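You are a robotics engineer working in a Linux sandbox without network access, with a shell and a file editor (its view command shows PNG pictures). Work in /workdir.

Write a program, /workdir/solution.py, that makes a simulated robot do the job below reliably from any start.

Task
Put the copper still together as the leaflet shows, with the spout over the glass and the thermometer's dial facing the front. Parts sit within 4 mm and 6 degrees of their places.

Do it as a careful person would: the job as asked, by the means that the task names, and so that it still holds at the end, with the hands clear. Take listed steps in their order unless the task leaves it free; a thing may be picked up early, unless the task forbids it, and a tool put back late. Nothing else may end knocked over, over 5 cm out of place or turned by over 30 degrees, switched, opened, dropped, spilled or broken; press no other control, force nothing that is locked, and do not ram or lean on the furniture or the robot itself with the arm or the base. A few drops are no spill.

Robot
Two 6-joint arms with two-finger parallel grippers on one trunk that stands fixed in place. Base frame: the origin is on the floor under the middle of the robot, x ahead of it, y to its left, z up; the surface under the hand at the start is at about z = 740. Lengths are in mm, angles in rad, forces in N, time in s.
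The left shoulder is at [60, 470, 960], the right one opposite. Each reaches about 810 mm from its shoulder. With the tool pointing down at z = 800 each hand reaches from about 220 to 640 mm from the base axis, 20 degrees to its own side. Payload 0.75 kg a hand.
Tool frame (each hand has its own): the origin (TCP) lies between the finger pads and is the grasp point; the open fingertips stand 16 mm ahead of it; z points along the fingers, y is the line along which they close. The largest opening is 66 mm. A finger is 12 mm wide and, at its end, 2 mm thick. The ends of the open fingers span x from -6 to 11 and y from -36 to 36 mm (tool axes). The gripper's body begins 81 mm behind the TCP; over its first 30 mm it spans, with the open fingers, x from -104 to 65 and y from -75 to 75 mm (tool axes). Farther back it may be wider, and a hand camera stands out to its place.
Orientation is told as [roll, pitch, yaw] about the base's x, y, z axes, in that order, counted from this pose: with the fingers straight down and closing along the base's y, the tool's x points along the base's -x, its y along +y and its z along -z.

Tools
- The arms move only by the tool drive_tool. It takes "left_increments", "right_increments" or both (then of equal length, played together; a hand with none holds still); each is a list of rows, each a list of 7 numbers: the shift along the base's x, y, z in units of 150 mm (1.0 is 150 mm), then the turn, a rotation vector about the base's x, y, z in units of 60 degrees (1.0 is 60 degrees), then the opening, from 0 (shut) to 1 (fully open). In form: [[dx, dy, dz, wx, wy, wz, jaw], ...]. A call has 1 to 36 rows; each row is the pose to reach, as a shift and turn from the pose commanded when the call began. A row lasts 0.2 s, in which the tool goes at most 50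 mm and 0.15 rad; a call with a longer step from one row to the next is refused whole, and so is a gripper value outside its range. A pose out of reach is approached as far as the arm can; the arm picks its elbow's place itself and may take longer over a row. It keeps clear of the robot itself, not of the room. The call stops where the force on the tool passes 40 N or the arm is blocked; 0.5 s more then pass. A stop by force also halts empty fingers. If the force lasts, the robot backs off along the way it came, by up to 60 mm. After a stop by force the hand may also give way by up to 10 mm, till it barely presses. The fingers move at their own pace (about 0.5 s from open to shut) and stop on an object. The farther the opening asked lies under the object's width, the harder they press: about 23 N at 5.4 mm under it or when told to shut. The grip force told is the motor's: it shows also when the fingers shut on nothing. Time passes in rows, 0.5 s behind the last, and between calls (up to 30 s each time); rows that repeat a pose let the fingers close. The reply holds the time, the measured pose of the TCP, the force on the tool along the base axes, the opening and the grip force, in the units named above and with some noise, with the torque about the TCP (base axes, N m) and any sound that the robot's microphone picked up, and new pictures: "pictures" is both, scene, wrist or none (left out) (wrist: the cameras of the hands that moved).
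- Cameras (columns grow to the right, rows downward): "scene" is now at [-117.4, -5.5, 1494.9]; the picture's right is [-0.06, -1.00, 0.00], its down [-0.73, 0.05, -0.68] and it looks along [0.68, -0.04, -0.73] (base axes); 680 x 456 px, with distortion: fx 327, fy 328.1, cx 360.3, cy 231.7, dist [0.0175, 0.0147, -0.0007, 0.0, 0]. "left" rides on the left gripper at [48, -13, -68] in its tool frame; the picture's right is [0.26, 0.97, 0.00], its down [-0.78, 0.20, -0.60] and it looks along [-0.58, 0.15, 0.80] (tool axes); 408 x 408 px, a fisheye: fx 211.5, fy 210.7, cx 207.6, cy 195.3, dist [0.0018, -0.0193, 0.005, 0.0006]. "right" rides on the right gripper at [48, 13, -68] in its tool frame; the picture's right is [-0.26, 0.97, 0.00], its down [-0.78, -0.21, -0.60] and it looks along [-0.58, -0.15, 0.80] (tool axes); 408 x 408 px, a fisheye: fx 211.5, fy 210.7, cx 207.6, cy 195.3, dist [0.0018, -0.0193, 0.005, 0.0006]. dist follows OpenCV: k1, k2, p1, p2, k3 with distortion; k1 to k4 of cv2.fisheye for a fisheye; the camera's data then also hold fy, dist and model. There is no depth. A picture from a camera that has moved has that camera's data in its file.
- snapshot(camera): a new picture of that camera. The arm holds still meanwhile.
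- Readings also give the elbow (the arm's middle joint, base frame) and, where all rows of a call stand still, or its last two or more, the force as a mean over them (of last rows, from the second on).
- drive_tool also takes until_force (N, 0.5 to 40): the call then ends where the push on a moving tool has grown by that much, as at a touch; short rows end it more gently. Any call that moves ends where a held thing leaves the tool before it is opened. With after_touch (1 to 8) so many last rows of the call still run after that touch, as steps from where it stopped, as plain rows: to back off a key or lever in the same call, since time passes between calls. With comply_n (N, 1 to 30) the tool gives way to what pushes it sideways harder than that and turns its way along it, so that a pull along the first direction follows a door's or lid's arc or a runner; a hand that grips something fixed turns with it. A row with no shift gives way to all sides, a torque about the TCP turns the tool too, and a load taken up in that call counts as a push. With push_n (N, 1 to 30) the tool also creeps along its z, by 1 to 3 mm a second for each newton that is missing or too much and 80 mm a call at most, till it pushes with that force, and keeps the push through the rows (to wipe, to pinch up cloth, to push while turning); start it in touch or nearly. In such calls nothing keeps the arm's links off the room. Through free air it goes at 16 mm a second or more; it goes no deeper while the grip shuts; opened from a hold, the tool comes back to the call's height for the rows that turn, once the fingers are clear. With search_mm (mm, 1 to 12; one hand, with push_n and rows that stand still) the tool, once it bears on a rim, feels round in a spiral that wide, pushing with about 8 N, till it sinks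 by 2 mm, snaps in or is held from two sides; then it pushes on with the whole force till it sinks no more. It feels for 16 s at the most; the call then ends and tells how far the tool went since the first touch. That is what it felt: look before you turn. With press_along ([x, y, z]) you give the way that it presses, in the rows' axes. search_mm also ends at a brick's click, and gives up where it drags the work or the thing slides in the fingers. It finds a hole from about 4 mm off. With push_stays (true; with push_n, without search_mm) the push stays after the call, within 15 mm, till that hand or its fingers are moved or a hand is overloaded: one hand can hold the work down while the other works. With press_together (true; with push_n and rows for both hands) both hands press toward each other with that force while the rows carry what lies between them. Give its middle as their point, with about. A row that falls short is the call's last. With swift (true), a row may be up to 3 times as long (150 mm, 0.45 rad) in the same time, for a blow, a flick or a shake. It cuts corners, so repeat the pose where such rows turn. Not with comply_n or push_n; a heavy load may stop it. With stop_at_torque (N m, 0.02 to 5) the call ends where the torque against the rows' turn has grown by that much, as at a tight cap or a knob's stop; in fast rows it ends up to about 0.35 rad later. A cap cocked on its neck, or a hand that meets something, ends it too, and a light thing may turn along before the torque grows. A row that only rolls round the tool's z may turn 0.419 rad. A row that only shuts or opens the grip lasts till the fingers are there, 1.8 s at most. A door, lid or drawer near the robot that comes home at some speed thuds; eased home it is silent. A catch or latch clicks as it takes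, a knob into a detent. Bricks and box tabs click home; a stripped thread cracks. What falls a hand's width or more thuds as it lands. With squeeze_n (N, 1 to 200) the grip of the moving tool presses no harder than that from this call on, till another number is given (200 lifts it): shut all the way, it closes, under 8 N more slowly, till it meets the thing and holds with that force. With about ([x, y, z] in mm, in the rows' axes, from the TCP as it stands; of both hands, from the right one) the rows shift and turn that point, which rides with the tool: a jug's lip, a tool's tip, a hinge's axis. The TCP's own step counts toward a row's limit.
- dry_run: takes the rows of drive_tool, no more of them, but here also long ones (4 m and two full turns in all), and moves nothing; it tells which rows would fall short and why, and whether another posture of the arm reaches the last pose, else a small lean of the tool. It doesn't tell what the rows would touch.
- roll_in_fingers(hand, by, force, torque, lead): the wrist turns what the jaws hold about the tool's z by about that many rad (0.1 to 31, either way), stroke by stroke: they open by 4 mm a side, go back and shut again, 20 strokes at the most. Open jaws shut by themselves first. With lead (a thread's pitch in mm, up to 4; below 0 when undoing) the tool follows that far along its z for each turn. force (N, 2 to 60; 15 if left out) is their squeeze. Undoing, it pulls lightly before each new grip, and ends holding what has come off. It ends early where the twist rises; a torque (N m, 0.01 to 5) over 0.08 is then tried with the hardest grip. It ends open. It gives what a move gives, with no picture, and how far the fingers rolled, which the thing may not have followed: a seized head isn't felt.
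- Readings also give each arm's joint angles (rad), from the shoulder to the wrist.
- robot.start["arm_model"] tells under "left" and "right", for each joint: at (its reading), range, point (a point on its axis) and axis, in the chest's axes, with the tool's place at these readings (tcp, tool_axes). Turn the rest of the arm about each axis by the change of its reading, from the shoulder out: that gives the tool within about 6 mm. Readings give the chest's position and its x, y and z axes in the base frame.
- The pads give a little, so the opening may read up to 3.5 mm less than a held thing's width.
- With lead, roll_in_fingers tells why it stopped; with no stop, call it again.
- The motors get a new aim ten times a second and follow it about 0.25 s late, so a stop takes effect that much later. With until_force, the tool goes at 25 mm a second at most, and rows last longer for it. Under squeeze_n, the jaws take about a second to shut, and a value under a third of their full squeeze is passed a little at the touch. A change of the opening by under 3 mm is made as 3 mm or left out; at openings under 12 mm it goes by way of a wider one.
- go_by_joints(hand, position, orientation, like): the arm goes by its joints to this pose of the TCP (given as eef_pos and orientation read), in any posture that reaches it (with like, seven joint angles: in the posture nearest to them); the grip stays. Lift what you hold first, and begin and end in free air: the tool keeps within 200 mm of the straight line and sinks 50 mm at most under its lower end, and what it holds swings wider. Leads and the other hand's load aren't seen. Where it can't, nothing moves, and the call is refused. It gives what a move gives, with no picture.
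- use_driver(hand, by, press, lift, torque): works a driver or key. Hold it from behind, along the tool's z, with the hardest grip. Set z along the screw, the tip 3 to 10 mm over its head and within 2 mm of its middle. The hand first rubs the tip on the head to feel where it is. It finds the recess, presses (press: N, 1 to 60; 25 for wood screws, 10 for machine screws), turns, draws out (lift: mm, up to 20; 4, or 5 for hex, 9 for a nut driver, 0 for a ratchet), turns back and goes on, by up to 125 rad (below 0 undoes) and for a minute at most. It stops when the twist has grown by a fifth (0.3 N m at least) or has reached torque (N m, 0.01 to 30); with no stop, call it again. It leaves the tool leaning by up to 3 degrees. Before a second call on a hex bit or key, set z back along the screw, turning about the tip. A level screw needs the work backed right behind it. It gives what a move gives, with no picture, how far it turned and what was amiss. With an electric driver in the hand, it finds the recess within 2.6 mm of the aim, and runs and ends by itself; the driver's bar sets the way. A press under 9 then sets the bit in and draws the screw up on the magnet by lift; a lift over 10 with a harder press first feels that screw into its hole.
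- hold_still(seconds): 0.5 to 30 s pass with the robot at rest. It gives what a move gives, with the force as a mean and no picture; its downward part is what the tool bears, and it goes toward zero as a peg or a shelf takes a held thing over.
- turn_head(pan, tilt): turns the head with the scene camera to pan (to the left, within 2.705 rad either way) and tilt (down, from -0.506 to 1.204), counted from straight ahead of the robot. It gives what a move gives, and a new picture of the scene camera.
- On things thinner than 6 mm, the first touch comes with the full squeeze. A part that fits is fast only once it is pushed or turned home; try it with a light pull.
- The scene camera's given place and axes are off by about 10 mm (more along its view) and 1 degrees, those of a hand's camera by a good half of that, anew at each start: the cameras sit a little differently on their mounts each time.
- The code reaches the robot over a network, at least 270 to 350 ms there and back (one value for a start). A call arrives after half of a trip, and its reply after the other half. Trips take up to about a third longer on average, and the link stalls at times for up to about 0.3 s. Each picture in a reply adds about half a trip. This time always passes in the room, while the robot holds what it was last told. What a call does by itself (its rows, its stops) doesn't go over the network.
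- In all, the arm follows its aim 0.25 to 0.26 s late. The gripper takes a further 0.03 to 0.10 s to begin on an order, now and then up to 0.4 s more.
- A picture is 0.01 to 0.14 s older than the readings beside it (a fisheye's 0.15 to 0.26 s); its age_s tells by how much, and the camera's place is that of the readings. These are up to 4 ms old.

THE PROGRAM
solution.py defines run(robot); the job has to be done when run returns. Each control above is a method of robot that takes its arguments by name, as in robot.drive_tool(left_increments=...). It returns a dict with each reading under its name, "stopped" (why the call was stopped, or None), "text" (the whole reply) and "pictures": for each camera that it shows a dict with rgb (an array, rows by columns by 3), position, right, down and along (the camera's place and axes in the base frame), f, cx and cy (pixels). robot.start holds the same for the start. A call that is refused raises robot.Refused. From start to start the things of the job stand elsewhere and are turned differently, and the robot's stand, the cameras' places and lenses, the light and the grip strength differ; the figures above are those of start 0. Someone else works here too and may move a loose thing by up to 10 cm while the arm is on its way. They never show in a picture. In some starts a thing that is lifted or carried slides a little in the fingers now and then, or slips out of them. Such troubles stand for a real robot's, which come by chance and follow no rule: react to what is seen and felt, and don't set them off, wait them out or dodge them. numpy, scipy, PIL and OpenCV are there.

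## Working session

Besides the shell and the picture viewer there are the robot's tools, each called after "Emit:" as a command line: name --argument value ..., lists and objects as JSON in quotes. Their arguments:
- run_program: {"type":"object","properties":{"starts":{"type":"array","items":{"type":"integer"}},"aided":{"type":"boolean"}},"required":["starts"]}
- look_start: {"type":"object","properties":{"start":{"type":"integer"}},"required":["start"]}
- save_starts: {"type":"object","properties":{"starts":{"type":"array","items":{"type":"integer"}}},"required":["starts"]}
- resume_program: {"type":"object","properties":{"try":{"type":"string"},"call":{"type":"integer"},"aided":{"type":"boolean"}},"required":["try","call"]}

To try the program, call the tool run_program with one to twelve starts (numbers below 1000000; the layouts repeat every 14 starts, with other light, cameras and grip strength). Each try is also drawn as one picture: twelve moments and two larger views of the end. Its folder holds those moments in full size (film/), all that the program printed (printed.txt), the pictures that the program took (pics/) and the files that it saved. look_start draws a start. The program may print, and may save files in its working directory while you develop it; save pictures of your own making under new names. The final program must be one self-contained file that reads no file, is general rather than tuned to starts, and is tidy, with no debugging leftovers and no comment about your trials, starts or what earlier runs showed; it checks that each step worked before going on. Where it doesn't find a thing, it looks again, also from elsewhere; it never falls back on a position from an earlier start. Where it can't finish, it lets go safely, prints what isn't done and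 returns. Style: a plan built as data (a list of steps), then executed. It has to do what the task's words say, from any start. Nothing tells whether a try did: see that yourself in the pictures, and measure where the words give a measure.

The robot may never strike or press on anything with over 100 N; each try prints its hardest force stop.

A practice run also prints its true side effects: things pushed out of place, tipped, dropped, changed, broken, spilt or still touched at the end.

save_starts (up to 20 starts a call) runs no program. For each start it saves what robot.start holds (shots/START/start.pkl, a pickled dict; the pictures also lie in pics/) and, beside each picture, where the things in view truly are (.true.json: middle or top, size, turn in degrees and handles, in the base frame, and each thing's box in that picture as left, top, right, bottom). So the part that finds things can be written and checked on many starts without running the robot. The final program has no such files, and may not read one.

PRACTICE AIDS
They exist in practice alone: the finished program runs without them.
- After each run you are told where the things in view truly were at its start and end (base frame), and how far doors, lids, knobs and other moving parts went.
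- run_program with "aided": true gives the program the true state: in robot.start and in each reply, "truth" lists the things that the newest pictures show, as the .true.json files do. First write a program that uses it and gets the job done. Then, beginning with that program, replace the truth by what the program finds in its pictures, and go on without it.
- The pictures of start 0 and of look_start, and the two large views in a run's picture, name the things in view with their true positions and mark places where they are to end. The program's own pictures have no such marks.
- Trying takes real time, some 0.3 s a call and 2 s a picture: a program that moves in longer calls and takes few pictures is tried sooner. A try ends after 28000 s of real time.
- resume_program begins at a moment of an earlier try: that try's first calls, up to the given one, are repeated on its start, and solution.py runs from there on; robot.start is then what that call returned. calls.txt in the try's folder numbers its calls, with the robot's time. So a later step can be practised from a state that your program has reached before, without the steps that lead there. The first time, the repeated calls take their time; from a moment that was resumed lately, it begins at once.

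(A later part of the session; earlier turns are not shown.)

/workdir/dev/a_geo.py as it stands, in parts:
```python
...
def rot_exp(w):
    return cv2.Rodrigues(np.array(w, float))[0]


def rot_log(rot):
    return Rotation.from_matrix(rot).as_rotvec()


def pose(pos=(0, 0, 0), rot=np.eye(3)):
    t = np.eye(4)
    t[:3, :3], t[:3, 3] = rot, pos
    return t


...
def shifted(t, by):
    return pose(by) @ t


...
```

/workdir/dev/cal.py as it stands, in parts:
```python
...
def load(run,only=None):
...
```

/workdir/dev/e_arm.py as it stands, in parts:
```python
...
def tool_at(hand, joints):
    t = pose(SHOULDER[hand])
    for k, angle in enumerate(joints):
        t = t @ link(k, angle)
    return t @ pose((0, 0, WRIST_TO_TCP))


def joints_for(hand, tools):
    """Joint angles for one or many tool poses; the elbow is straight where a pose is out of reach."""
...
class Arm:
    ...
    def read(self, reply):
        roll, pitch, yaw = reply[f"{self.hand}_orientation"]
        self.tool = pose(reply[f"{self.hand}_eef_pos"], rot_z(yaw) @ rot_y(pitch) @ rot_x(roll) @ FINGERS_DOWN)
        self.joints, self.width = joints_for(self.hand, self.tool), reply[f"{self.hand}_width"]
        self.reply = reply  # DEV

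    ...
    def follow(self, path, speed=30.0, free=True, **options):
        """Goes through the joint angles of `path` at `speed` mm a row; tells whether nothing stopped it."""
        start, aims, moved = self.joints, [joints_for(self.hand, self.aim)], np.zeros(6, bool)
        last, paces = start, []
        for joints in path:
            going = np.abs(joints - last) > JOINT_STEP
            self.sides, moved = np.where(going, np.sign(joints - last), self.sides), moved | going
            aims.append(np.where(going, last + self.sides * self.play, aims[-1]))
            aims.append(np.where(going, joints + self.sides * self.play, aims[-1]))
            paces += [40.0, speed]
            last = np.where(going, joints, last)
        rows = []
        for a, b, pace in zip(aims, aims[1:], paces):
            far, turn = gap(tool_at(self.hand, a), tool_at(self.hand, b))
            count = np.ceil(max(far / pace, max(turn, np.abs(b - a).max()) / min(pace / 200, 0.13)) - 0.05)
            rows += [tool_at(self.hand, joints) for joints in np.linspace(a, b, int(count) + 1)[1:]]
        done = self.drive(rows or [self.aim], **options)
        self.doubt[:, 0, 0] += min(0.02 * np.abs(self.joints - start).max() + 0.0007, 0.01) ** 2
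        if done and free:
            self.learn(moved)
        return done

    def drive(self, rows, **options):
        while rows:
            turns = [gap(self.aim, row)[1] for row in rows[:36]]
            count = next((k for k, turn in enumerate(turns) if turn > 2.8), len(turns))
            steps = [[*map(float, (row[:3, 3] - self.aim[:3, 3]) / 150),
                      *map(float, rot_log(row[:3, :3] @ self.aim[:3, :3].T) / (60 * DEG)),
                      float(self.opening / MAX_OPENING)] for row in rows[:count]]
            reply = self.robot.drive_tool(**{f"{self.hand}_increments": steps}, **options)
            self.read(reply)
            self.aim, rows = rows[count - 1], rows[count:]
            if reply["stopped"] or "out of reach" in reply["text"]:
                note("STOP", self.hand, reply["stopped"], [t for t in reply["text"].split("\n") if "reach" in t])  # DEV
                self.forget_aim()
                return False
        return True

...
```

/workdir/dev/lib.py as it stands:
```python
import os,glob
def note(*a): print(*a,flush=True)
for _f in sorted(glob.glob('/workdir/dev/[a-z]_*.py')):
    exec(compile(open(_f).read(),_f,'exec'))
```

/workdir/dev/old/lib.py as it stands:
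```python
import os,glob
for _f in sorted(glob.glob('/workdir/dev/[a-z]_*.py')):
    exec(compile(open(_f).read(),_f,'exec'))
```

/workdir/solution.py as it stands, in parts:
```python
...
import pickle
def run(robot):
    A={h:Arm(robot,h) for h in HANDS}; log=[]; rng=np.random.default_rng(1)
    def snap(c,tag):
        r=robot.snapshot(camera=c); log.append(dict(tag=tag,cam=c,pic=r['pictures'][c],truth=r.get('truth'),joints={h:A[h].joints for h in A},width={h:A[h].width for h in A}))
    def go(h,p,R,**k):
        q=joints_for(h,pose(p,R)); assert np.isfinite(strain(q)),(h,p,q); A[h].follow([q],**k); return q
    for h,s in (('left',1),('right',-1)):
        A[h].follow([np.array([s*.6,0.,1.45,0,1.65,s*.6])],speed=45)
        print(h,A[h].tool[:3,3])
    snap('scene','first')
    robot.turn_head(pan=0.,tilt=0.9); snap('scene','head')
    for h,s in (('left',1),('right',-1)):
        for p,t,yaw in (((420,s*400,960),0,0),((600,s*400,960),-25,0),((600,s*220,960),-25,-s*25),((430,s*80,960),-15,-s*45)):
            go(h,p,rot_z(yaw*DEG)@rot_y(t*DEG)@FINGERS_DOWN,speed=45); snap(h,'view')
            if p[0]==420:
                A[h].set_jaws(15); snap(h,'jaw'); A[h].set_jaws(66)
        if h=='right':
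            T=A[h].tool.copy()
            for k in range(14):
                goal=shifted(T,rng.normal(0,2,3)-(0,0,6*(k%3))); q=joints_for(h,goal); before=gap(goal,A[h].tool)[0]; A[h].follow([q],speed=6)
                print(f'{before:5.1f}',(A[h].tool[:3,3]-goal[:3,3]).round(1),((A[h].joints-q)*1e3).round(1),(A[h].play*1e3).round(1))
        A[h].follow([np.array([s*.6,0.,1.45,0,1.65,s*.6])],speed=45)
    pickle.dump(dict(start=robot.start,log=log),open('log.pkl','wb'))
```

Emit:
run_program --starts '[14,15,16,17,18,19,20,21,22,23,24,25]' --aided true

```text
start 14: the program crashed; ended at 0 s after 1 calls; force stops 0; side effects: none; picture: runs/007_start14/film.png
truly, at the start (base frame, mm): still base middle [359.0, -82.0, 779.0], turned 87.0 degrees; spirit burner middle [326.0, 295.0, 758.0], turned 93.0 degrees; iron trivet middle [711.0, 192.0, 769.0], turned -51.0 degrees; copper pot middle [454.0, 178.0, 784.0], turned 4.0 degrees; onion head middle [617.0, 353.0, 779.0], turned -132.0 degrees; tasting glass middle [383.0, -504.0, 764.0], turned 141.0 degrees; cooling bucket middle [442.0, -356.0, 792.0], turned -63.0 degrees; swan neck pipe middle [643.0, -277.0, 799.0], turned -85.0 degrees
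truly, at the end (base frame, mm): still base middle [359.0, -82.0, 779.0], turned 87.0 degrees; spirit burner middle [326.0, 295.0, 758.0], turned 93.0 degrees; iron trivet middle [711.0, 192.0, 769.0], turned -51.0 degrees; copper pot middle [454.0, 178.0, 784.0], turned 4.0 degrees; onion head middle [617.0, 353.0, 779.0], turned -132.0 degrees; tasting glass middle [383.0, -504.0, 764.0], turned 141.0 degrees; cooling bucket middle [442.0, -356.0, 792.0], turned -63.0 degrees; swan neck pipe middle [643.0, -277.0, 799.0], turned -85.0 degrees
Traceback (most recent call last):
  File "solution.py", line 11, in run
    A[h].follow([np.array([s*.6,0.,1.45,0,1.65,s*.6])],speed=45)
    ~~~~~~~~~~~^^^^^^^^^^^^^^^^^^^^^^^^^^^^^^^^^^^^^^^^^^^^^^^^^
  File "/workdir/dev/e_arm.py", line 84, in follow
    done = self.drive(rows or [self.aim], **options)
  File "/workdir/dev/e_arm.py", line 97, in drive
    reply = self.robot.drive_tool(**{f"{self.hand}_increments": steps}, **options)
Refused: row 2 steps farther than a row can; nothing moved

start 15: the program crashed; ended at 4 s after 2 calls; force stops 0; side effects: none; picture: runs/007_start15/film.png
truly, at the start (base frame, mm): still base middle [458.0, 39.0, 779.0], turned -27.0 degrees; spirit burner middle [593.0, 364.0, 758.0], turned 80.0 degrees; iron trivet middle [751.0, 337.0, 769.0], turned -134.0 degrees; copper pot middle [462.0, 324.0, 784.0], turned -177.0 degrees; onion head middle [564.0, 474.0, 779.0], turned -2.0 degrees; tasting glass middle [419.0, -256.0, 764.0], turned -95.0 degrees; cooling bucket middle [747.0, -346.0, 792.0], turned -67.0 degrees; swan neck pipe middle [614.0, -245.0, 799.0], turned -92.0 degrees; dial thermometer middle [610.0, -367.0, 778.0], turned -92.0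 degrees
truly, at the end (base frame, mm): still base middle [458.0, 39.0, 779.0], turned -27.0 degrees; spirit burner middle [593.0, 364.0, 758.0], turned 80.0 degrees; iron trivet middle [751.0, 337.0, 769.0], turned -134.0 degrees; copper pot middle [462.0, 324.0, 784.0], turned -177.0 degrees; onion head middle [564.0, 474.0, 779.0], turned -2.0 degrees; tasting glass middle [419.0, -256.0, 764.0], turned -95.0 degrees; cooling bucket middle [747.0, -346.0, 792.0], turned -67.0 degrees; swan neck pipe middle [614.0, -245.0, 799.0], turned -92.0 degrees; dial thermometer middle [610.0, -367.0, 778.0], turned -92.0 degrees
left [ 365.1  678.3 1092.2]
Traceback (most recent call last):
  File "solution.py", line 11, in run
    A[h].follow([np.array([s*.6,0.,1.45,0,1.65,s*.6])],speed=45)
    ~~~~~~~~~~~^^^^^^^^^^^^^^^^^^^^^^^^^^^^^^^^^^^^^^^^^^^^^^^^^
  File "/workdir/dev/e_arm.py", line 84, in follow
    done = self.drive(rows or [self.aim], **options)
  File "/workdir/dev/e_arm.py", line 97, in drive
    reply = self.robot.drive_tool(**{f"{self.hand}_increments": steps}, **options)
Refused: row 2 steps farther than a row can; nothing moved

start 16: the program crashed; ended at 0 s after 1 calls; force stops 0; side effects: none; picture: runs/007_start16/film.png
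truly, at the start (base frame, mm): still base middle [452.0, -56.0, 779.0], turned 0.0 degrees; spirit burner middle [623.0, 147.0, 758.0], turned 140.0 degrees; iron trivet middle [526.0, 309.0, 769.0], turned 143.0 degrees; copper pot middle [322.0, 326.0, 784.0], turned -116.0 degrees; onion head middle [725.0, 322.0, 779.0], turned -59.0 degrees; tasting glass middle [404.0, -383.0, 764.0], turned -124.0 degrees; cooling bucket middle [445.0, -262.0, 792.0], turned 70.0 degrees; swan neck pipe middle [635.0, -257.0, 799.0], turned -80.0 degrees; dial thermometer middle [706.0, -367.0, 766.0], turned -138.0 degrees; pipe holder middle [640.0, -284.0, 770.0], turned -80.0 degrees
truly, at the end (base frame, mm): still base middle [452.0, -56.0, 779.0], turned 0.0 degrees; spirit burner middle [623.0, 147.0, 758.0], turned 140.0 degrees; iron trivet middle [526.0, 309.0, 769.0], turned 143.0 degrees; copper pot middle [322.0, 326.0, 784.0], turned -116.0 degrees; onion head middle [725.0, 322.0, 779.0], turned -59.0 degrees; tasting glass middle [404.0, -383.0, 764.0], turned -124.0 degrees; cooling bucket middle [445.0, -262.0, 792.0], turned 70.0 degrees; swan neck pipe middle [635.0, -257.0, 799.0], turned -80.0 degrees; dial thermometer middle [706.0, -367.0, 766.0], turned -138.0 degrees; pipe holder middle [640.0, -284.0, 770.0], turned -80.0 degrees
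Traceback (most recent call last):
  File "solution.py", line 11, in run
    A[h].follow([np.array([s*.6,0.,1.45,0,1.65,s*.6])],speed=45)
    ~~~~~~~~~~~^^^^^^^^^^^^^^^^^^^^^^^^^^^^^^^^^^^^^^^^^^^^^^^^^
  File "/workdir/dev/e_arm.py", line 84, in follow
    done = self.drive(rows or [self.aim], **options)
  File "/workdir/dev/e_arm.py", line 97, in drive
    reply = self.robot.drive_tool(**{f"{self.hand}_increments": steps}, **options)
Refused: row 2 steps farther than a row can; nothing moved

start 17: the program crashed; ended at 4 s after 2 calls; force stops 0; side effects: none; picture: runs/007_start17/film.png
truly, at the start (base frame, mm): still base middle [481.0, 88.0, 779.0], turned 161.0 degrees; spirit burner middle [552.0, 271.0, 758.0], turned -162.0 degrees; iron trivet middle [581.0, 391.0, 769.0], turned 95.0 degrees; copper pot middle [316.0, 359.0, 784.0], turned -61.0 degrees; onion head middle [757.0, 501.0, 779.0], turned 84.0 degrees; tasting glass middle [500.0, -302.0, 764.0], turned -58.0 degrees; cooling bucket middle [457.0, -133.0, 792.0], turned 96.0 degrees; swan neck pipe middle [613.0, -203.0, 799.0], turned -93.0 degrees; dial thermometer middle [597.0, -479.0, 753.0], turned 87.0 degrees
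truly, at the end (base frame, mm): still base middle [481.0, 88.0, 779.0], turned 161.0 degrees; spirit burner middle [552.0, 271.0, 758.0], turned -162.0 degrees; iron trivet middle [581.0, 391.0, 769.0], turned 95.0 degrees; copper pot middle [316.0, 359.0, 784.0], turned -61.0 degrees; onion head middle [757.0, 501.0, 779.0], turned 84.0 degrees; tasting glass middle [500.0, -302.0, 764.0], turned -58.0 degrees; cooling bucket middle [457.0, -133.0, 792.0], turned 96.0 degrees; swan neck pipe middle [613.0, -203.0, 799.0], turned -93.0 degrees; dial thermometer middle [597.0, -479.0, 753.0], turned 87.0 degrees
left [ 363.2  676.6 1097.7]
Traceback (most recent call last):
  File "solution.py", line 11, in run
    A[h].follow([np.array([s*.6,0.,1.45,0,1.65,s*.6])],speed=45)
    ~~~~~~~~~~~^^^^^^^^^^^^^^^^^^^^^^^^^^^^^^^^^^^^^^^^^^^^^^^^^
  File "/workdir/dev/e_arm.py", line 84, in follow
    done = self.drive(rows or [self.aim], **options)
  File "/workdir/dev/e_arm.py", line 97, in drive
    reply = self.robot.drive_tool(**{f"{self.hand}_increments": steps}, **options)
Refused: row 2 steps farther than a row can; nothing moved

start 18: the program crashed; ended at 24 s after 17 calls; force stops 0; side effects: none; picture: runs/007_start18/film.png
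truly, at the start (base frame, mm): still base middle [446.0, -23.0, 779.0], turned 174.0 degrees; spirit burner middle [780.0, 299.0, 758.0], turned -91.0 degrees; iron trivet middle [656.0, 232.0, 769.0], turned -97.0 degrees; copper pot middle [482.0, 225.0, 784.0], turned -13.0 degrees; onion head middle [517.0, 395.0, 779.0], turned -128.0 degrees; tasting glass middle [539.0, -379.0, 764.0], turned -66.0 degrees; cooling bucket middle [516.0, -263.0, 792.0], turned 109.0 degrees; swan neck pipe middle [657.0, -292.0, 799.0], turned -92.0 degrees; dial thermometer middle [610.0, -480.0, 746.0], turned -95.0 degrees
truly, at the end (base frame, mm): still base middle [446.0, -23.0, 779.0], turned 174.0 degrees; spirit burner middle [780.0, 299.0, 758.0], turned -91.0 degrees; iron trivet middle [656.0, 232.0, 769.0], turned -97.0 degrees; copper pot middle [482.0, 225.0, 784.0], turned -13.0 degrees; onion head middle [517.0, 395.0, 779.0], turned -128.0 degrees; tasting glass middle [539.0, -379.0, 764.0], turned -66.0 degrees; cooling bucket middle [516.0, -263.0, 792.0], turned 109.0 degrees; swan neck pipe middle [657.0, -292.0, 799.0], turned -92.0 degrees; dial thermometer middle [610.0, -480.0, 746.0], turned -95.0 degrees
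left [ 366.3  677.2 1096.3]
right [ 361.3 -676.9 1093.8]
Traceback (most recent call last):
  File "solution.py", line 25, in run
    A[h].follow([np.array([s*.6,0.,1.45,0,1.65,s*.6])],speed=45)
    ~~~~~~~~~~~^^^^^^^^^^^^^^^^^^^^^^^^^^^^^^^^^^^^^^^^^^^^^^^^^
  File "/workdir/dev/e_arm.py", line 84, in follow
    done = self.drive(rows or [self.aim], **options)
  File "/workdir/dev/e_arm.py", line 97, in drive
    reply = self.robot.drive_tool(**{f"{self.hand}_increments": steps}, **options)
Refused: row 2 steps farther than a row can; nothing moved

start 19: the program crashed; ended at 4 s after 2 calls; force stops 0; side effects: none; picture: runs/007_start19/film.png
truly, at the start (base frame, mm): still base middle [338.0, 20.0, 779.0], turned 90.0 degrees; spirit burner middle [432.0, 481.0, 758.0], turned -16.0 degrees; iron trivet middle [646.0, 229.0, 769.0], turned -7.0 degrees; copper pot middle [457.0, 272.0, 784.0], turned -2.0 degrees; onion head middle [630.0, 454.0, 779.0], turned 133.0 degrees; tasting glass middle [457.0, -381.0, 764.0], turned 151.0 degrees; cooling bucket middle [348.0, -241.0, 792.0], turned 67.0 degrees; swan neck pipe middle [629.0, -219.0, 799.0], turned -72.0 degrees; dial thermometer middle [668.0, -335.0, 778.0], turned -72.0 degrees; pipe holder middle [638.0, -245.0, 770.0], turned -72.0 degrees
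truly, at the end (base frame, mm): still base middle [338.0, 20.0, 779.0], turned 90.0 degrees; spirit burner middle [432.0, 481.0, 758.0], turned -16.0 degrees; iron trivet middle [646.0, 229.0, 769.0], turned -7.0 degrees; copper pot middle [457.0, 272.0, 784.0], turned -2.0 degrees; onion head middle [630.0, 454.0, 779.0], turned 133.0 degrees; tasting glass middle [457.0, -381.0, 764.0], turned 151.0 degrees; cooling bucket middle [348.0, -241.0, 792.0], turned 67.0 degrees; swan neck pipe middle [629.0, -219.0, 799.0], turned -72.0 degrees; dial thermometer middle [668.0, -335.0, 778.0], turned -72.0 degrees; pipe holder middle [638.0, -245.0, 770.0], turned -72.0 degrees
left [ 364.   676.2 1095.4]
Traceback (most recent call last):
  File "solution.py", line 11, in run
    A[h].follow([np.array([s*.6,0.,1.45,0,1.65,s*.6])],speed=45)
    ~~~~~~~~~~~^^^^^^^^^^^^^^^^^^^^^^^^^^^^^^^^^^^^^^^^^^^^^^^^^
  File "/workdir/dev/e_arm.py", line 84, in follow
    done = self.drive(rows or [self.aim], **options)
  File "/workdir/dev/e_arm.py", line 97, in drive
    reply = self.robot.drive_tool(**{f"{self.hand}_increments": steps}, **options)
Refused: row 2 steps farther than a row can; nothing moved

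start 20: the program crashed; ended at 4 s after 2 calls; force stops 0; side effects: none; picture: runs/007_start20/film.png
truly, at the start (base frame, mm): still base middle [436.0, 13.0, 779.0], turned 10.0 degrees; spirit burner middle [558.0, 316.0, 758.0], turned 149.0 degrees; iron trivet middle [679.0, 274.0, 769.0], turned 157.0 degrees; copper pot middle [414.0, 221.0, 784.0], turned 88.0 degrees; onion head middle [626.0, 455.0, 779.0], turned 145.0 degrees; tasting glass middle [416.0, -419.0, 764.0], turned -170.0 degrees; cooling bucket middle [408.0, -232.0, 792.0], turned 101.0 degrees; swan neck pipe middle [622.0, -256.0, 799.0], turned -86.0 degrees; dial thermometer middle [792.0, -389.0, 753.0], turned 178.0 degrees; pipe holder middle [624.0, -283.0, 770.0], turned -86.0 degrees
truly, at the end (base frame, mm): still base middle [436.0, 13.0, 779.0], turned 10.0 degrees; spirit burner middle [558.0, 316.0, 758.0], turned 149.0 degrees; iron trivet middle [679.0, 274.0, 769.0], turned 157.0 degrees; copper pot middle [414.0, 221.0, 784.0], turned 88.0 degrees; onion head middle [626.0, 455.0, 779.0], turned 145.0 degrees; tasting glass middle [416.0, -419.0, 764.0], turned -170.0 degrees; cooling bucket middle [408.0, -232.0, 792.0], turned 101.0 degrees; swan neck pipe middle [622.0, -256.0, 799.0], turned -86.0 degrees; dial thermometer middle [792.0, -389.0, 753.0], turned 178.0 degrees; pipe holder middle [624.0, -283.0, 770.0], turned -86.0 degrees
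left [ 362.4  676.4 1095.9]
Traceback (most recent call last):
  File "solution.py", line 11, in run
    A[h].follow([np.array([s*.6,0.,1.45,0,1.65,s*.6])],speed=45)
    ~~~~~~~~~~~^^^^^^^^^^^^^^^^^^^^^^^^^^^^^^^^^^^^^^^^^^^^^^^^^
  File "/workdir/dev/e_arm.py", line 84, in follow
    done = self.drive(rows or [self.aim], **options)
  File "/workdir/dev/e_arm.py", line 97, in drive
    reply = self.robot.drive_tool(**{f"{self.hand}_increments": steps}, **options)
Refused: row 2 steps farther than a row can; nothing moved

start 21: the program crashed; ended at 0 s after 1 calls; force stops 0; side effects: none; picture: runs/007_start21/film.png
truly, at the start (base frame, mm): still base middle [423.0, -60.0, 779.0], turned -160.0 degrees; spirit burner middle [532.0, 132.0, 758.0], turned 132.0 degrees; iron trivet middle [651.0, 236.0, 769.0], turned -66.0 degrees; copper pot middle [407.0, 306.0, 784.0], turned 17.0 degrees; onion head middle [737.0, 382.0, 779.0], turned -173.0 degrees; tasting glass middle [471.0, -509.0, 764.0], turned -43.0 degrees; cooling bucket middle [493.0, -321.0, 792.0], turned 8.0 degrees; swan neck pipe middle [670.0, -310.0, 799.0], turned -108.0 degrees; dial thermometer middle [633.0, -477.0, 746.0], turned -32.0 degrees
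truly, at the end (base frame, mm): still base middle [423.0, -60.0, 779.0], turned -160.0 degrees; spirit burner middle [532.0, 132.0, 758.0], turned 132.0 degrees; iron trivet middle [651.0, 236.0, 769.0], turned -66.0 degrees; copper pot middle [407.0, 306.0, 784.0], turned 17.0 degrees; onion head middle [737.0, 382.0, 779.0], turned -173.0 degrees; tasting glass middle [471.0, -509.0, 764.0], turned -43.0 degrees; cooling bucket middle [493.0, -321.0, 792.0], turned 8.0 degrees; swan neck pipe middle [670.0, -310.0, 799.0], turned -108.0 degrees; dial thermometer middle [633.0, -477.0, 746.0], turned -32.0 degrees
Traceback (most recent call last):
  File "solution.py", line 11, in run
    A[h].follow([np.array([s*.6,0.,1.45,0,1.65,s*.6])],speed=45)
    ~~~~~~~~~~~^^^^^^^^^^^^^^^^^^^^^^^^^^^^^^^^^^^^^^^^^^^^^^^^^
  File "/workdir/dev/e_arm.py", line 84, in follow
    done = self.drive(rows or [self.aim], **options)
  File "/workdir/dev/e_arm.py", line 97, in drive
    reply = self.robot.drive_tool(**{f"{self.hand}_increments": steps}, **options)
Refused: row 2 steps farther than a row can; nothing moved

start 22: the program crashed; ended at 3 s after 2 calls; force stops 0; side effects: none; picture: runs/007_start22/film.png
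truly, at the start (base frame, mm): still base middle [377.0, 28.0, 779.0], turned -2.0 degrees; spirit burner middle [432.0, 461.0, 758.0], turned -178.0 degrees; iron trivet middle [679.0, 289.0, 769.0], turned 89.0 degrees; copper pot middle [440.0, 310.0, 784.0], turned -10.0 degrees; onion head middle [649.0, 513.0, 779.0], turned -146.0 degrees; tasting glass middle [544.0, -252.0, 764.0], turned -9.0 degrees; cooling bucket middle [484.0, -151.0, 792.0], turned -5.0 degrees; swan neck pipe middle [650.0, -186.0, 799.0], turned -91.0 degrees; dial thermometer middle [642.0, -344.0, 766.0], turned -40.0 degrees
truly, at the end (base frame, mm): still base middle [377.0, 28.0, 779.0], turned -2.0 degrees; spirit burner middle [432.0, 461.0, 758.0], turned -178.0 degrees; iron trivet middle [679.0, 289.0, 769.0], turned 89.0 degrees; copper pot middle [440.0, 310.0, 784.0], turned -10.0 degrees; onion head middle [649.0, 513.0, 779.0], turned -146.0 degrees; tasting glass middle [544.0, -252.0, 764.0], turned -9.0 degrees; cooling bucket middle [484.0, -151.0, 792.0], turned -5.0 degrees; swan neck pipe middle [650.0, -186.0, 799.0], turned -91.0 degrees; dial thermometer middle [642.0, -344.0, 766.0], turned -40.0 degrees
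left [ 364.2  676.2 1096. ]
Traceback (most recent call last):
  File "solution.py", line 11, in run
    A[h].follow([np.array([s*.6,0.,1.45,0,1.65,s*.6])],speed=45)
    ~~~~~~~~~~~^^^^^^^^^^^^^^^^^^^^^^^^^^^^^^^^^^^^^^^^^^^^^^^^^
  File "/workdir/dev/e_arm.py", line 84, in follow
    done = self.drive(rows or [self.aim], **options)
  File "/workdir/dev/e_arm.py", line 97, in drive
    reply = self.robot.drive_tool(**{f"{self.hand}_increments": steps}, **options)
Refused: row 2 steps farther than a row can; nothing moved

start 23: the program crashed; ended at 4 s after 2 calls; force stops 0; side effects: none; picture: runs/007_start23/film.png
truly, at the start (base frame, mm): still base middle [451.0, -3.0, 779.0], turned -151.0 degrees; spirit burner middle [714.0, 337.0, 758.0], turned -85.0 degrees; iron trivet middle [607.0, 230.0, 769.0], turned 2.0 degrees; copper pot middle [388.0, 275.0, 784.0], turned 6.0 degrees; onion head middle [405.0, 522.0, 779.0], turned -28.0 degrees; tasting glass middle [517.0, -371.0, 764.0], turned -89.0 degrees; cooling bucket middle [323.0, -254.0, 792.0], turned 135.0 degrees; swan neck pipe middle [626.0, -294.0, 799.0], turned -107.0 degrees; dial thermometer middle [642.0, -468.0, 746.0], turned -52.0 degrees
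truly, at the end (base frame, mm): still base middle [451.0, -3.0, 779.0], turned -151.0 degrees; spirit burner middle [714.0, 337.0, 758.0], turned -85.0 degrees; iron trivet middle [607.0, 230.0, 769.0], turned 2.0 degrees; copper pot middle [388.0, 275.0, 784.0], turned 6.0 degrees; onion head middle [405.0, 522.0, 779.0], turned -28.0 degrees; tasting glass middle [517.0, -371.0, 764.0], turned -89.0 degrees; cooling bucket middle [323.0, -254.0, 792.0], turned 135.0 degrees; swan neck pipe middle [626.0, -294.0, 799.0], turned -107.0 degrees; dial thermometer middle [642.0, -468.0, 746.0], turned -52.0 degrees
left [ 362.3  674.1 1097.1]
Traceback (most recent call last):
  File "solution.py", line 11, in run
    A[h].follow([np.array([s*.6,0.,1.45,0,1.65,s*.6])],speed=45)
    ~~~~~~~~~~~^^^^^^^^^^^^^^^^^^^^^^^^^^^^^^^^^^^^^^^^^^^^^^^^^
  File "/workdir/dev/e_arm.py", line 84, in follow
    done = self.drive(rows or [self.aim], **options)
  File "/workdir/dev/e_arm.py", line 97, in drive
    reply = self.robot.drive_tool(**{f"{self.hand}_increments": steps}, **options)
Refused: row 2 steps farther than a row can; nothing moved

start 24: the program crashed; ended at 0 s after 1 calls; force stops 0; side effects: none; picture: runs/007_start24/film.png
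truly, at the start (base frame, mm): still base middle [470.0, -5.0, 779.0], turned 0.0 degrees; spirit burner middle [348.0, 368.0, 758.0], turned 48.0 degrees; iron trivet middle [646.0, 315.0, 769.0], turned 52.0 degrees; copper pot middle [410.0, 226.0, 784.0], turned 147.0 degrees; onion head middle [618.0, 483.0, 779.0], turned 138.0 degrees; tasting glass middle [515.0, -407.0, 764.0], turned -67.0 degrees; cooling bucket middle [399.0, -285.0, 792.0], turned -12.0 degrees; swan neck pipe middle [594.0, -256.0, 799.0], turned -86.0 degrees; dial thermometer middle [650.0, -432.0, 746.0], turned -5.0 degrees; pipe holder middle [596.0, -283.0, 770.0], turned -86.0 degrees
truly, at the end (base frame, mm): still base middle [470.0, -5.0, 779.0], turned 0.0 degrees; spirit burner middle [348.0, 368.0, 758.0], turned 48.0 degrees; iron trivet middle [646.0, 315.0, 769.0], turned 52.0 degrees; copper pot middle [410.0, 226.0, 784.0], turned 147.0 degrees; onion head middle [618.0, 483.0, 779.0], turned 138.0 degrees; tasting glass middle [515.0, -407.0, 764.0], turned -67.0 degrees; cooling bucket middle [399.0, -285.0, 792.0], turned -12.0 degrees; swan neck pipe middle [594.0, -256.0, 799.0], turned -86.0 degrees; dial thermometer middle [650.0, -432.0, 746.0], turned -5.0 degrees; pipe holder middle [596.0, -283.0, 770.0], turned -86.0 degrees
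Traceback (most recent call last):
  File "solution.py", line 11, in run
    A[h].follow([np.array([s*.6,0.,1.45,0,1.65,s*.6])],speed=45)
    ~~~~~~~~~~~^^^^^^^^^^^^^^^^^^^^^^^^^^^^^^^^^^^^^^^^^^^^^^^^^
  File "/workdir/dev/e_arm.py", line 84, in follow
    done = self.drive(rows or [self.aim], **options)
  File "/workdir/dev/e_arm.py", line 97, in drive
    reply = self.robot.drive_tool(**{f"{self.hand}_increments": steps}, **options)
Refused: row 2 steps farther than a row can; nothing moved

start 25: the program crashed; ended at 0 s after 1 calls; force stops 0; side effects: none; picture: runs/007_start25/film.png
truly, at the start (base frame, mm): still base middle [351.0, -121.0, 779.0], turned -76.0 degrees; spirit burner middle [514.0, 487.0, 758.0], turned -113.0 degrees; iron trivet middle [626.0, 106.0, 769.0], turned 35.0 degrees; copper pot middle [356.0, 269.0, 784.0], turned 166.0 degrees; onion head middle [510.0, 298.0, 779.0], turned -175.0 degrees; tasting glass middle [376.0, -435.0, 764.0], turned -107.0 degrees; cooling bucket middle [628.0, -50.0, 792.0], turned -10.0 degrees; swan neck pipe middle [611.0, -232.0, 799.0], turned -108.0 degrees; dial thermometer middle [524.0, -476.0, 753.0], turned -107.0 degrees; pipe holder middle [602.0, -258.0, 770.0], turned -108.0 degrees
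truly, at the end (base frame, mm): still base middle [351.0, -121.0, 779.0], turned -76.0 degrees; spirit burner middle [514.0, 487.0, 758.0], turned -113.0 degrees; iron trivet middle [626.0, 106.0, 769.0], turned 35.0 degrees; copper pot middle [356.0, 269.0, 784.0], turned 166.0 degrees; onion head middle [510.0, 298.0, 779.0], turned -175.0 degrees; tasting glass middle [376.0, -435.0, 764.0], turned -107.0 degrees; cooling bucket middle [628.0, -50.0, 792.0], turned -10.0 degrees; swan neck pipe middle [611.0, -232.0, 799.0], turned -108.0 degrees; dial thermometer middle [524.0, -476.0, 753.0], turned -107.0 degrees; pipe holder middle [602.0, -258.0, 770.0], turned -108.0 degrees
Traceback (most recent call last):
  File "solution.py", line 11, in run
    A[h].follow([np.array([s*.6,0.,1.45,0,1.65,s*.6])],speed=45)
    ~~~~~~~~~~~^^^^^^^^^^^^^^^^^^^^^^^^^^^^^^^^^^^^^^^^^^^^^^^^^
  File "/workdir/dev/e_arm.py", line 84, in follow
    done = self.drive(rows or [self.aim], **options)
  File "/workdir/dev/e_arm.py", line 97, in drive
    reply = self.robot.drive_tool(**{f"{self.hand}_increments": steps}, **options)
Refused: row 2 steps farther than a row can; nothing moved
```

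```bash
cd /workdir/dev; rm -rf ../runs/007_*; python - <<'E'
s=open('e_arm.py').read()
a=s.index('        rows = []\n'); b=s.index('        done = self.drive(')
s=s[:a]+'''        rows = [row for a, b, pace in zip(aims, aims[1:], paces) for row in self.rows_between(a, b, pace)]
'''+s[b:]
s=s.replace('''    def drive(self, rows''','''    def rows_between(self, a, b, pace):
        marks = [tool_at(self.hand, joints) for joints in np.linspace(a, b, 7)]
        far, turn = 6 * np.max([gap(*pair) for pair in zip(marks, marks[1:])], 0)
        count = np.ceil(max(far / pace, max(turn, np.abs(b - a).max()) / min(pace / 200, 0.13)) - 0.03)
        return [tool_at(self.hand, joints) for joints in np.linspace(a, b, int(count) + 1)[1:]]

    def drive(self, rows''')
open('e_arm.py','w').write(s)
s=open('../solution.py').read()
s=s.replace("def run(robot):\n","def run(robot):\n    global print\n    f=open('out.txt','w'); import functools,builtins; print=functools.partial(builtins.print,file=f,flush=True)\n")
open('../solution.py','w').write(s)
E
```

```text
(no output)
```

Emit:
run_program --starts '[14]' --aided true

```text
start 14: the program ran to its end; ended at 69 s after 43 calls; force stops 0; side effects: none; picture: runs/008_start14/film.png
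truly, at the start (base frame, mm): still base middle [359.0, -82.0, 779.0], turned 87.0 degrees; spirit burner middle [326.0, 295.0, 758.0], turned 93.0 degrees; iron trivet middle [711.0, 192.0, 769.0], turned -51.0 degrees; copper pot middle [454.0, 178.0, 784.0], turned 4.0 degrees; onion head middle [617.0, 353.0, 779.0], turned -132.0 degrees; tasting glass middle [383.0, -504.0, 764.0], turned 141.0 degrees; cooling bucket middle [442.0, -356.0, 792.0], turned -63.0 degrees; swan neck pipe middle [643.0, -277.0, 799.0], turned -85.0 degrees
truly, at the end (base frame, mm): still base middle [359.0, -82.0, 779.0], turned 87.0 degrees; spirit burner middle [326.0, 295.0, 758.0], turned 93.0 degrees; iron trivet middle [711.0, 192.0, 769.0], turned -51.0 degrees; copper pot middle [454.0, 178.0, 784.0], turned 4.0 degrees; onion head middle [617.0, 353.0, 779.0], turned -132.0 degrees; tasting glass middle [383.0, -504.0, 764.0], turned 141.0 degrees; cooling bucket middle [442.0, -356.0, 792.0], turned -63.0 degrees; swan neck pipe middle [643.0, -277.0, 799.0], turned -85.0 degrees; dial thermometer middle [799.0, -394.0, 753.0], turned 160.0 degrees
```

```bash
cd /workdir; cat runs/*_start14/out.txt
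```

```text
left [ 365.   677.  1100.7]
right [ 364.3 -677.7 1096.1]
  1.9 [-1.4 -0.6 -0.9] [ 1.2 -6.3 13.7 -0.4 -9.4  1.4] [ 3.3 24.9 10.8  2.4  3.2  3. ]
  5.3 [-0.4 -1.7 -4.2] [-2.   1.8 10.   1.  -4.8 -7.1] [ 3.3 24.9  9.5  2.4  2.6  3. ]
  3.0 [-1.6 -1.3 -1.1] [ 0.8 -2.   5.9 -0.5  3.1 -0.9] [ 3.4 25.3  9.5  2.4  2.8  3. ]
 13.9 [-0.4  1.1  0.8] [  0.7  -4.7   6.6   3.8 -11.   -0.9] [ 3.4 24.2 10.3  2.1  3.6  2.9]
  9.1 [-1.9 -1.4 -3.1] [ 1.2 -1.  11.  -1.1 -1.9  1.8] [ 3.3 24.4  9.1  2.1  3.5  2.8]
  5.5 [ 0.4 -0.6 -0.2] [-2.3  0.9 -1.2  3.2  2.2 -4.6] [ 3.2 24.3  9.   1.9  3.5  2.5]
 13.2 [1.9 0.9 1.8] [-1.2  2.8 -9.9 -0.4  2.  -3. ] [ 3.2 24.8  8.4  1.8  3.4  2.6]
  6.2 [ 0.5 -0.3 -1.8] [ 0.1  2.9  0.9 -3.2 -1.7  1.4] [ 3.2 24.4  8.3  1.8  3.3  2.6]
 10.4 [ 0.6 -0.2  0.7] [-1.7  0.4 -3.2  1.6  2.8 -2.3] [ 3.2 24.4  8.5  1.8  3.4  2.5]
 13.4 [-0.7 -0.7 -0.4] [ 2.5 -1.9  4.3 -7.4 -0.1  2.4] [ 3.1 24.6  8.8  1.5  3.4  2.5]
  9.1 [-1.5 -1.2 -0.9] [ 0.4 -3.1  7.5  0.3  0.6  3.2] [ 3.1 24.9  8.2  1.5  3.4  2.5]
  5.7 [-0.2  0.4 -1.1] [ 0.4  1.3  1.6  1.  -3.   3.9] [ 3.1 24.8  8.3  1.5  3.3  2.3]
 14.0 [-0.3  1.6  1.5] [ 2.5 -0.7 -3.  -0.3 -1.3  0.6] [ 3.  24.7  8.5  1.5  3.4  2.3]
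  9.3 [-0.1 -1.2 -0.9] [ -2.3  -5.1  12.1   2.5 -10.   -6.1] [ 2.9 25.3  8.1  1.5  3.   2.2]
```

```bash
cd /workdir/dev; python - <<'E'
s=open('../solution.py').read()
a=s.index("        if h=='right':"); b=s.index("        A[h].follow([np.array([s*.6,0.,1.45,0,1.65,s*.6])],speed=45)\n    pickle")
s=s[:a]+'''        if h=='right':
            T=A[h].tool.copy(); a=A[h]; q0=joints_for(h,T); a.follow([q0]); aim0=a.aim.copy(); mode=int(os.getcwd().split('start')[-1])%4
            def raw(qs,tag):
                a.drive([tool_at(h,q) for q in qs]); fr.append((tag,np.array(qs),a.joints.copy(),np.array(a.reply[h+'_joint angles']),a.tool.copy()))
            c0=joints_for(h,aim0); c=c0
            if mode==0:
                for n,hold in ((8,0),(2,0),(8,4)):
                    for k in range(6):
                        up=joints_for(h,shifted(aim0,(0,0,35))); raw(np.linspace(c0,up,3)[1:],'up'); raw([*np.linspace(up,c0,n+1)[1:],*[c0]*hold],('down',n,hold))
            elif mode==1:
                for k in range(40):
                    new=c0+rng.normal(0,1,6)*[.012,.035,.02,.012,.012,.012]; raw(np.linspace(c,new,7)[1:],'rand'); c=new
            elif mode==2:
                for k in range(42):
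                    j=(k//7)%6; new=c.copy(); new[j]=c0[j]+[.012,.04,.02,.012,.012,.012][j]*[1,1.5,-1,-1.5,1,-1,0][k%7]; raw(np.linspace(c,new,5)[1:],('one',j)); c=new
            else:
                for k in range(20): raw([c0],'same')
'''+s[b:]
s=s.replace("log=[];","log=[]; fr=[];").replace("log=log)","log=log,fr=fr)")
open('../solution.py','w').write(s)
E
```

```text
(no output)
```

Emit:
run_program --starts '[15,16,17,18]' --aided true

```text
start 15: the program ran to its end; ended at 71 s after 50 calls; force stops 0; side effects: none; picture: runs/009_start15/film.png
truly, at the start (base frame, mm): still base middle [458.0, 39.0, 779.0], turned -27.0 degrees; spirit burner middle [593.0, 364.0, 758.0], turned 80.0 degrees; iron trivet middle [751.0, 337.0, 769.0], turned -134.0 degrees; copper pot middle [462.0, 324.0, 784.0], turned -177.0 degrees; onion head middle [564.0, 474.0, 779.0], turned -2.0 degrees; tasting glass middle [419.0, -256.0, 764.0], turned -95.0 degrees; cooling bucket middle [747.0, -346.0, 792.0], turned -67.0 degrees; swan neck pipe middle [614.0, -245.0, 799.0], turned -92.0 degrees; dial thermometer middle [610.0, -367.0, 778.0], turned -92.0 degrees
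truly, at the end (base frame, mm): still base middle [458.0, 39.0, 779.0], turned -27.0 degrees; spirit burner middle [593.0, 364.0, 758.0], turned 80.0 degrees; iron trivet middle [751.0, 337.0, 769.0], turned -134.0 degrees; copper pot middle [462.0, 324.0, 784.0], turned -177.0 degrees; onion head middle [564.0, 474.0, 779.0], turned -2.0 degrees; tasting glass middle [419.0, -256.0, 764.0], turned -95.0 degrees; cooling bucket middle [747.0, -346.0, 792.0], turned -67.0 degrees; swan neck pipe middle [614.0, -245.0, 799.0], turned -92.0 degrees; dial thermometer middle [610.0, -367.0, 778.0], turned -92.0 degrees

start 16: the program ran to its end; ended at 114 s after 66 calls; force stops 0; side effects: none; picture: runs/009_start16/film.png
truly, at the start (base frame, mm): still base middle [452.0, -56.0, 779.0], turned 0.0 degrees; spirit burner middle [623.0, 147.0, 758.0], turned 140.0 degrees; iron trivet middle [526.0, 309.0, 769.0], turned 143.0 degrees; copper pot middle [322.0, 326.0, 784.0], turned -116.0 degrees; onion head middle [725.0, 322.0, 779.0], turned -59.0 degrees; tasting glass middle [404.0, -383.0, 764.0], turned -124.0 degrees; cooling bucket middle [445.0, -262.0, 792.0], turned 70.0 degrees; swan neck pipe middle [635.0, -257.0, 799.0], turned -80.0 degrees; dial thermometer middle [706.0, -367.0, 766.0], turned -138.0 degrees; pipe holder middle [640.0, -284.0, 770.0], turned -80.0 degrees
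truly, at the end (base frame, mm): still base middle [452.0, -56.0, 779.0], turned 0.0 degrees; spirit burner middle [623.0, 147.0, 758.0], turned 140.0 degrees; iron trivet middle [526.0, 309.0, 769.0], turned 143.0 degrees; copper pot middle [322.0, 326.0, 784.0], turned -116.0 degrees; onion head middle [725.0, 322.0, 779.0], turned -59.0 degrees; tasting glass middle [404.0, -383.0, 764.0], turned -124.0 degrees; cooling bucket middle [445.0, -262.0, 792.0], turned 70.0 degrees; swan neck pipe middle [635.0, -257.0, 799.0], turned -80.0 degrees; dial thermometer middle [706.0, -367.0, 766.0], turned -138.0 degrees

start 17: the program ran to its end; ended at 138 s after 70 calls; force stops 0; side effects: none; picture: runs/009_start17/film.png
truly, at the start (base frame, mm): still base middle [481.0, 88.0, 779.0], turned 161.0 degrees; spirit burner middle [552.0, 271.0, 758.0], turned -162.0 degrees; iron trivet middle [581.0, 391.0, 769.0], turned 95.0 degrees; copper pot middle [316.0, 359.0, 784.0], turned -61.0 degrees; onion head middle [757.0, 501.0, 779.0], turned 84.0 degrees; tasting glass middle [500.0, -302.0, 764.0], turned -58.0 degrees; cooling bucket middle [457.0, -133.0, 792.0], turned 96.0 degrees; swan neck pipe middle [613.0, -203.0, 799.0], turned -93.0 degrees; dial thermometer middle [597.0, -479.0, 753.0], turned 87.0 degrees
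truly, at the end (base frame, mm): still base middle [481.0, 88.0, 779.0], turned 161.0 degrees; spirit burner middle [552.0, 271.0, 758.0], turned -162.0 degrees; iron trivet middle [581.0, 391.0, 769.0], turned 95.0 degrees; copper pot middle [316.0, 359.0, 784.0], turned -61.0 degrees; onion head middle [757.0, 501.0, 779.0], turned 84.0 degrees; tasting glass middle [500.0, -302.0, 764.0], turned -58.0 degrees; cooling bucket middle [457.0, -133.0, 792.0], turned 96.0 degrees; swan neck pipe middle [613.0, -203.0, 799.0], turned -93.0 degrees; dial thermometer middle [597.0, -479.0, 753.0], turned 87.0 degrees

start 18: the program ran to its end; ended at 118 s after 72 calls; force stops 0; side effects: none; picture: runs/009_start18/film.png
truly, at the start (base frame, mm): still base middle [446.0, -23.0, 779.0], turned 174.0 degrees; spirit burner middle [780.0, 299.0, 758.0], turned -91.0 degrees; iron trivet middle [656.0, 232.0, 769.0], turned -97.0 degrees; copper pot middle [482.0, 225.0, 784.0], turned -13.0 degrees; onion head middle [517.0, 395.0, 779.0], turned -128.0 degrees; tasting glass middle [539.0, -379.0, 764.0], turned -66.0 degrees; cooling bucket middle [516.0, -263.0, 792.0], turned 109.0 degrees; swan neck pipe middle [657.0, -292.0, 799.0], turned -92.0 degrees; dial thermometer middle [610.0, -480.0, 746.0], turned -95.0 degrees
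truly, at the end (base frame, mm): still base middle [446.0, -23.0, 779.0], turned 174.0 degrees; spirit burner middle [780.0, 299.0, 758.0], turned -91.0 degrees; iron trivet middle [656.0, 232.0, 769.0], turned -97.0 degrees; copper pot middle [482.0, 225.0, 784.0], turned -13.0 degrees; onion head middle [517.0, 395.0, 779.0], turned -128.0 degrees; tasting glass middle [539.0, -379.0, 764.0], turned -66.0 degrees; cooling bucket middle [516.0, -263.0, 792.0], turned 109.0 degrees; swan neck pipe middle [657.0, -292.0, 799.0], turned -92.0 degrees; dial thermometer middle [610.0, -480.0, 746.0], turned -95.0 degrees
```

```bash
cd /workdir/dev; cat > t11.py <<'E'
import pickle,glob,numpy as np
np.set_printoptions(precision=1,suppress=True,linewidth=200)
L={int(f.split('start')[1].split('/')[0])%4:pickle.load(open(f,'rb'))['fr'] for f in glob.glob('../runs/009_*/log.pkl')}
q=np.array([r[3][[0,1,3,4,5,6]] for r in L[3]]); P=np.array([r[4][:3,3] for r in L[3]]); print('same: joints',((q-q.mean(0))*1e3).T.round(0),'pos std',P.std(0))
for tag in dict.fromkeys(r[0] for r in L[0]):
    R=[r for r in L[0] if r[0]==tag]; P=np.array([r[4][:3,3] for r in R]); Q=np.array([r[3][[0,1,3,4,5,6]]-r[1][-1] for r in R]); print(tag,P.mean(0),P.std(0).round(2),Q.mean(0)*1e3,Q.std(0)*1e3)
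pc,pq=None,None
for r in L[2]:
    q=r[3][[0,1,3,4,5,6]]
    if pq is not None: print(r[0][1],'%5.0f'%((r[1][-1]-pc)[r[0][1]]*1e3),((q-pq)*1e3).round(0),end='\n' if 1 else '')
    pc,pq=r[1][-1],q
E
python t11.py
```

```text
same: joints [[-1. -1. -1. -1. -1. -1. -1. -1. -1. -1. -1. -1. -1. -1. -1.  1.  1.  1.  1.  1.]
 [ 4.  4.  3.  3.  3.  3.  1.  1.  1.  1. -1. -1. -1. -1. -3. -3. -3. -3. -3. -4.]
 [-2. -2. -2. -2.  0.  0.  0.  0.  0.  0.  0.  0.  0.  0.  0.  0.  0.  0.  1.  1.]
 [ 1.  1.  1.  1.  1.  1.  1.  1.  1.  1.  1.  1. -1. -1. -1. -1. -1. -1. -1. -1.]
 [-2. -2. -0. -0. -0. -0. -0. -0. -0. -0. -0. -0. -0. -0. -0. -0.  2.  2.  2.  2.]
 [-0. -0. -0. -0. -0. -0. -0. -0. -0. -0. -0. -0. -0. -0. -0. -0. -0. -0. -0. -0.]] pos std [0.4 0.1 1.1]
up [429.5 -77.  998.3] [0.7 0.6 3.8] [-1.4 24.4 -9.4  0.2  2.  -1.9] [1.2 3.9 7.7 0.6 4.4 0.9]
('down', 8, 0) [429.5 -76.7 971. ] [0.5 0.6 2.7] [ -1.2  17.  -19.9   2.5  10.4  -3.9] [1.  2.5 5.3 0.  2.6 0.4]
('down', 2, 0) [429.8 -75.5 977.1] [0.5 0.4 1. ] [  0.1  11.2 -31.1   0.5  17.9  -3. ] [0.7 1.  4.  0.  2.3 1.5]
('down', 8, 4) [429.7 -77.1 975.9] [0.5 0.3 1.4] [ -1.9   7.5 -19.8   0.5  10.9  -4.5] [0.7 1.4 3.8 0.  2.3 0.4]
0     6 [11.  0.  2.  0.  2.  2.]
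0   -30 [-25.  -3.   2.   0.  -2.  -2.]
0    -6 [-7.  0.  1.  0. -1. -2.]
0    30 [25. -2.  2.  0.  0.  4.]
0   -24 [-20.   0.   0.   2.   1.  -7.]
0    12 [ 6. -2.  0. -2. -3.  7.]
1    40 [ 1.  4.  0.  0.  0. -2.]
1    20 [ 2. 23.  2.  0.  5.  0.]
1  -100 [ -2. -58.  -2.   0.   0.   0.]
1   -20 [  2. -14.  -7.   0.   5.   2.]
1   100 [ 2. 51.  2. -2. -1.  0.]
1   -80 [ -2. -30.  -4.   0.   1.   0.]
1    40 [ 0. -2.  4.  0. -1.  0.]
2    20 [ 2.  2. 24.  4. -7.  0.]
2    10 [ 0.  0.  6. -2.  1.  0.]
2   -50 [ -2.   0. -39.  -2.   4.   0.]
2   -10 [  0.   0. -19.   0.   3.   0.]
2    50 [ 2.  0. 40.  0. -1.  0.]
2   -40 [ -2.   0. -19.   2.  -2.   0.]
2    20 [ 2.  0.  5.  0. -4.  0.]
3    12 [0. 2. 5. 9. 6. 0.]
3     6 [-2.  0. -1.  8.  0.  0.]
3   -30 [  0.   0.   0. -27.  -4.   0.]
3    -6 [ 2.  0.  1. -7.  0.  0.]
3    30 [ 0.  0. -1. 26.  0.  0.]
3   -24 [  0.   0.   0. -16.   2.   0.]
3    12 [0. 0. 0. 2. 0. 0.]
4    12 [0. 0. 0. 0. 3. 0.]
4     6 [0. 0. 0. 0. 4. 0.]
4   -30 [  0.   0.   0.   3. -11.   0.]
4    -6 [  0.   2.   0.   0. -14.   0.]
4    30 [ 0.  0.  3.  0. 25.  0.]
4   -24 [  0.   0.  -2.   0. -21.   0.]
4    12 [0. 0. 4. 0. 9. 0.]
5    12 [ 0.  0.  0. -1.  0.  8.]
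5     6 [ 0.  0.  0. -2.  0.  7.]
5   -30 [  0.   0.   0.   3.   0. -26.]
5    -6 [ 0.  0. -2.  0.  0. -9.]
5    30 [ 0.  0. -2.  0.  3. 25.]
5   -24 [  0.   0.   0.   2.  -2. -21.]
5    12 [ 0.  0.  0. -2.  0.  7.]
```

```bash
cd /workdir/dev; cat > t12.py <<'E'
from lib import *
import pickle,glob
from scipy.optimize import least_squares
np.set_printoptions(precision=2,suppress=True,linewidth=200)
L={int(f.split('start')[1].split('/')[0])%4:pickle.load(open(f,'rb'))['fr'] for f in glob.glob('../runs/009_*/log.pkl')}
for mode in (1,2):
  R=L[mode]
  for Q in (1e-6,.001,.002,.005,.01):
    T=[tool_at('right',r[1][-1]) for r in R]; A=[T[0]]
    for a,b in zip(T,T[1:]):
        d=np.round((b[:3,3]-a[:3,3])/150/Q)*Q*150; w=np.round(rot_log(b[:3,:3]@a[:3,:3].T)/(60*DEG)/Q)*Q*60*DEG
        A.append(pose(A[-1][:3,3]+d,rot_exp(w)@A[-1][:3,:3]))
    C=joints_for('right',np.array(A)); q=np.array([r[3][[0,1,3,4,5,6]] for r in R]); out=[];par=[]
    for j in range(6):
        def res(x): return (q[1:,j]-np.clip(q[:-1,j],C[1:,j]-x[0]-x[1],C[1:,j]-x[0]+x[1]))*1e3
        s=least_squares(res,[np.mean(C[:,j]-q[:,j]),JOINT_PLAY[j]],x_scale=1e-3); out.append(s.fun.std()); par.append(s.x[1]*1e3)
    print(mode,Q,np.array(out),np.array(par))
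E
OPENBLAS_NUM_THREADS=1 python t12.py; python - <<'E'
import pickle
r=pickle.load(open('/workdir/runs/006_start0/log.pkl','rb')); print(r[10]['text'])
E
```

```text
1 1e-06 [1.01 2.49 3.69 2.15 3.73 3.05] [ 2.84 20.74  3.76  1.26  2.78  2.52]
1 0.001 [1.12 2.41 3.51 2.13 3.51 3.13] [ 2.74 20.72  3.94  1.37  2.68  2.64]
1 0.002 [1.16 2.58 4.02 2.51 4.01 3.79] [ 2.79 20.75  3.64  1.4   3.02  2.33]
1 0.005 [1.23 2.62 4.82 2.84 5.2  3.86] [ 2.59 21.49  3.97  2.    3.55  2.76]
1 0.01 [ 2.04  5.28 10.63  7.44  7.55  5.24] [ 2.98 21.3   8.09  5.62 11.5   3.77]
2 1e-06 [1.1  1.27 2.62 1.39 2.7  1.89] [ 2.5  23.83  4.52  2.43  3.7   2.03]
2 0.001 [1.04 1.27 2.66 1.39 2.73 1.95] [ 2.4  23.86  4.21  3.25  3.71  3.39]
2 0.002 [1.09 1.3  2.7  1.38 2.78 1.91] [ 2.42 23.77  4.57  2.83  3.79  2.27]
2 0.005 [1.16 1.74 4.52 2.46 4.12 2.69] [ 3.13 24.06  9.74  6.41  9.74  5.68]
2 0.01 [1.08 1.74 4.51 2.09 4.53 2.48] [ 2.51 23.89 13.98  6.45 13.06  3.72]
clock: 18.2
left_eef_pos: [329.6, 522.5, 1083.6]
left_orientation: [-0.019, 0.004, 0.001]
left_contact_force: [0.5, -0.2, -0.2]
left_wrist_torque: [0.03, -0.06, -0.01]
left_width: 66.0
left_grip_force: 0.1
left_joint angles: [-0.204, -0.272, 0.0, 1.782, 0.017, 1.639, -0.202]
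left_elbow: [37.0, 465.2, 1265.1]
right_eef_pos: [435.8, -98.3, 946.1]
right_orientation: [0.044, -0.48, 0.77]
right_contact_force: [-1.0, -1.9, 1.6]
right_wrist_torque: [0.07, -0.09, 0.01]
right_width: 66.0
right_grip_force: 0.0
right_joint angles: [0.763, 0.332, 0.0, 1.581, 0.068, 0.75, -0.056]
right_elbow: [170.9, -362.9, 1224.1]
right joints allow a turn about the tool's z of: [2.967, -2.967]
chest position: [0.1, -0.0, 960.0]
chest axes: [[1.0, 0.0, 0.0], [0.0, 1.0, 0.0], [0.0, 0.0, 1.0]]
head pan, tilt: [-0.061, 0.824]
```

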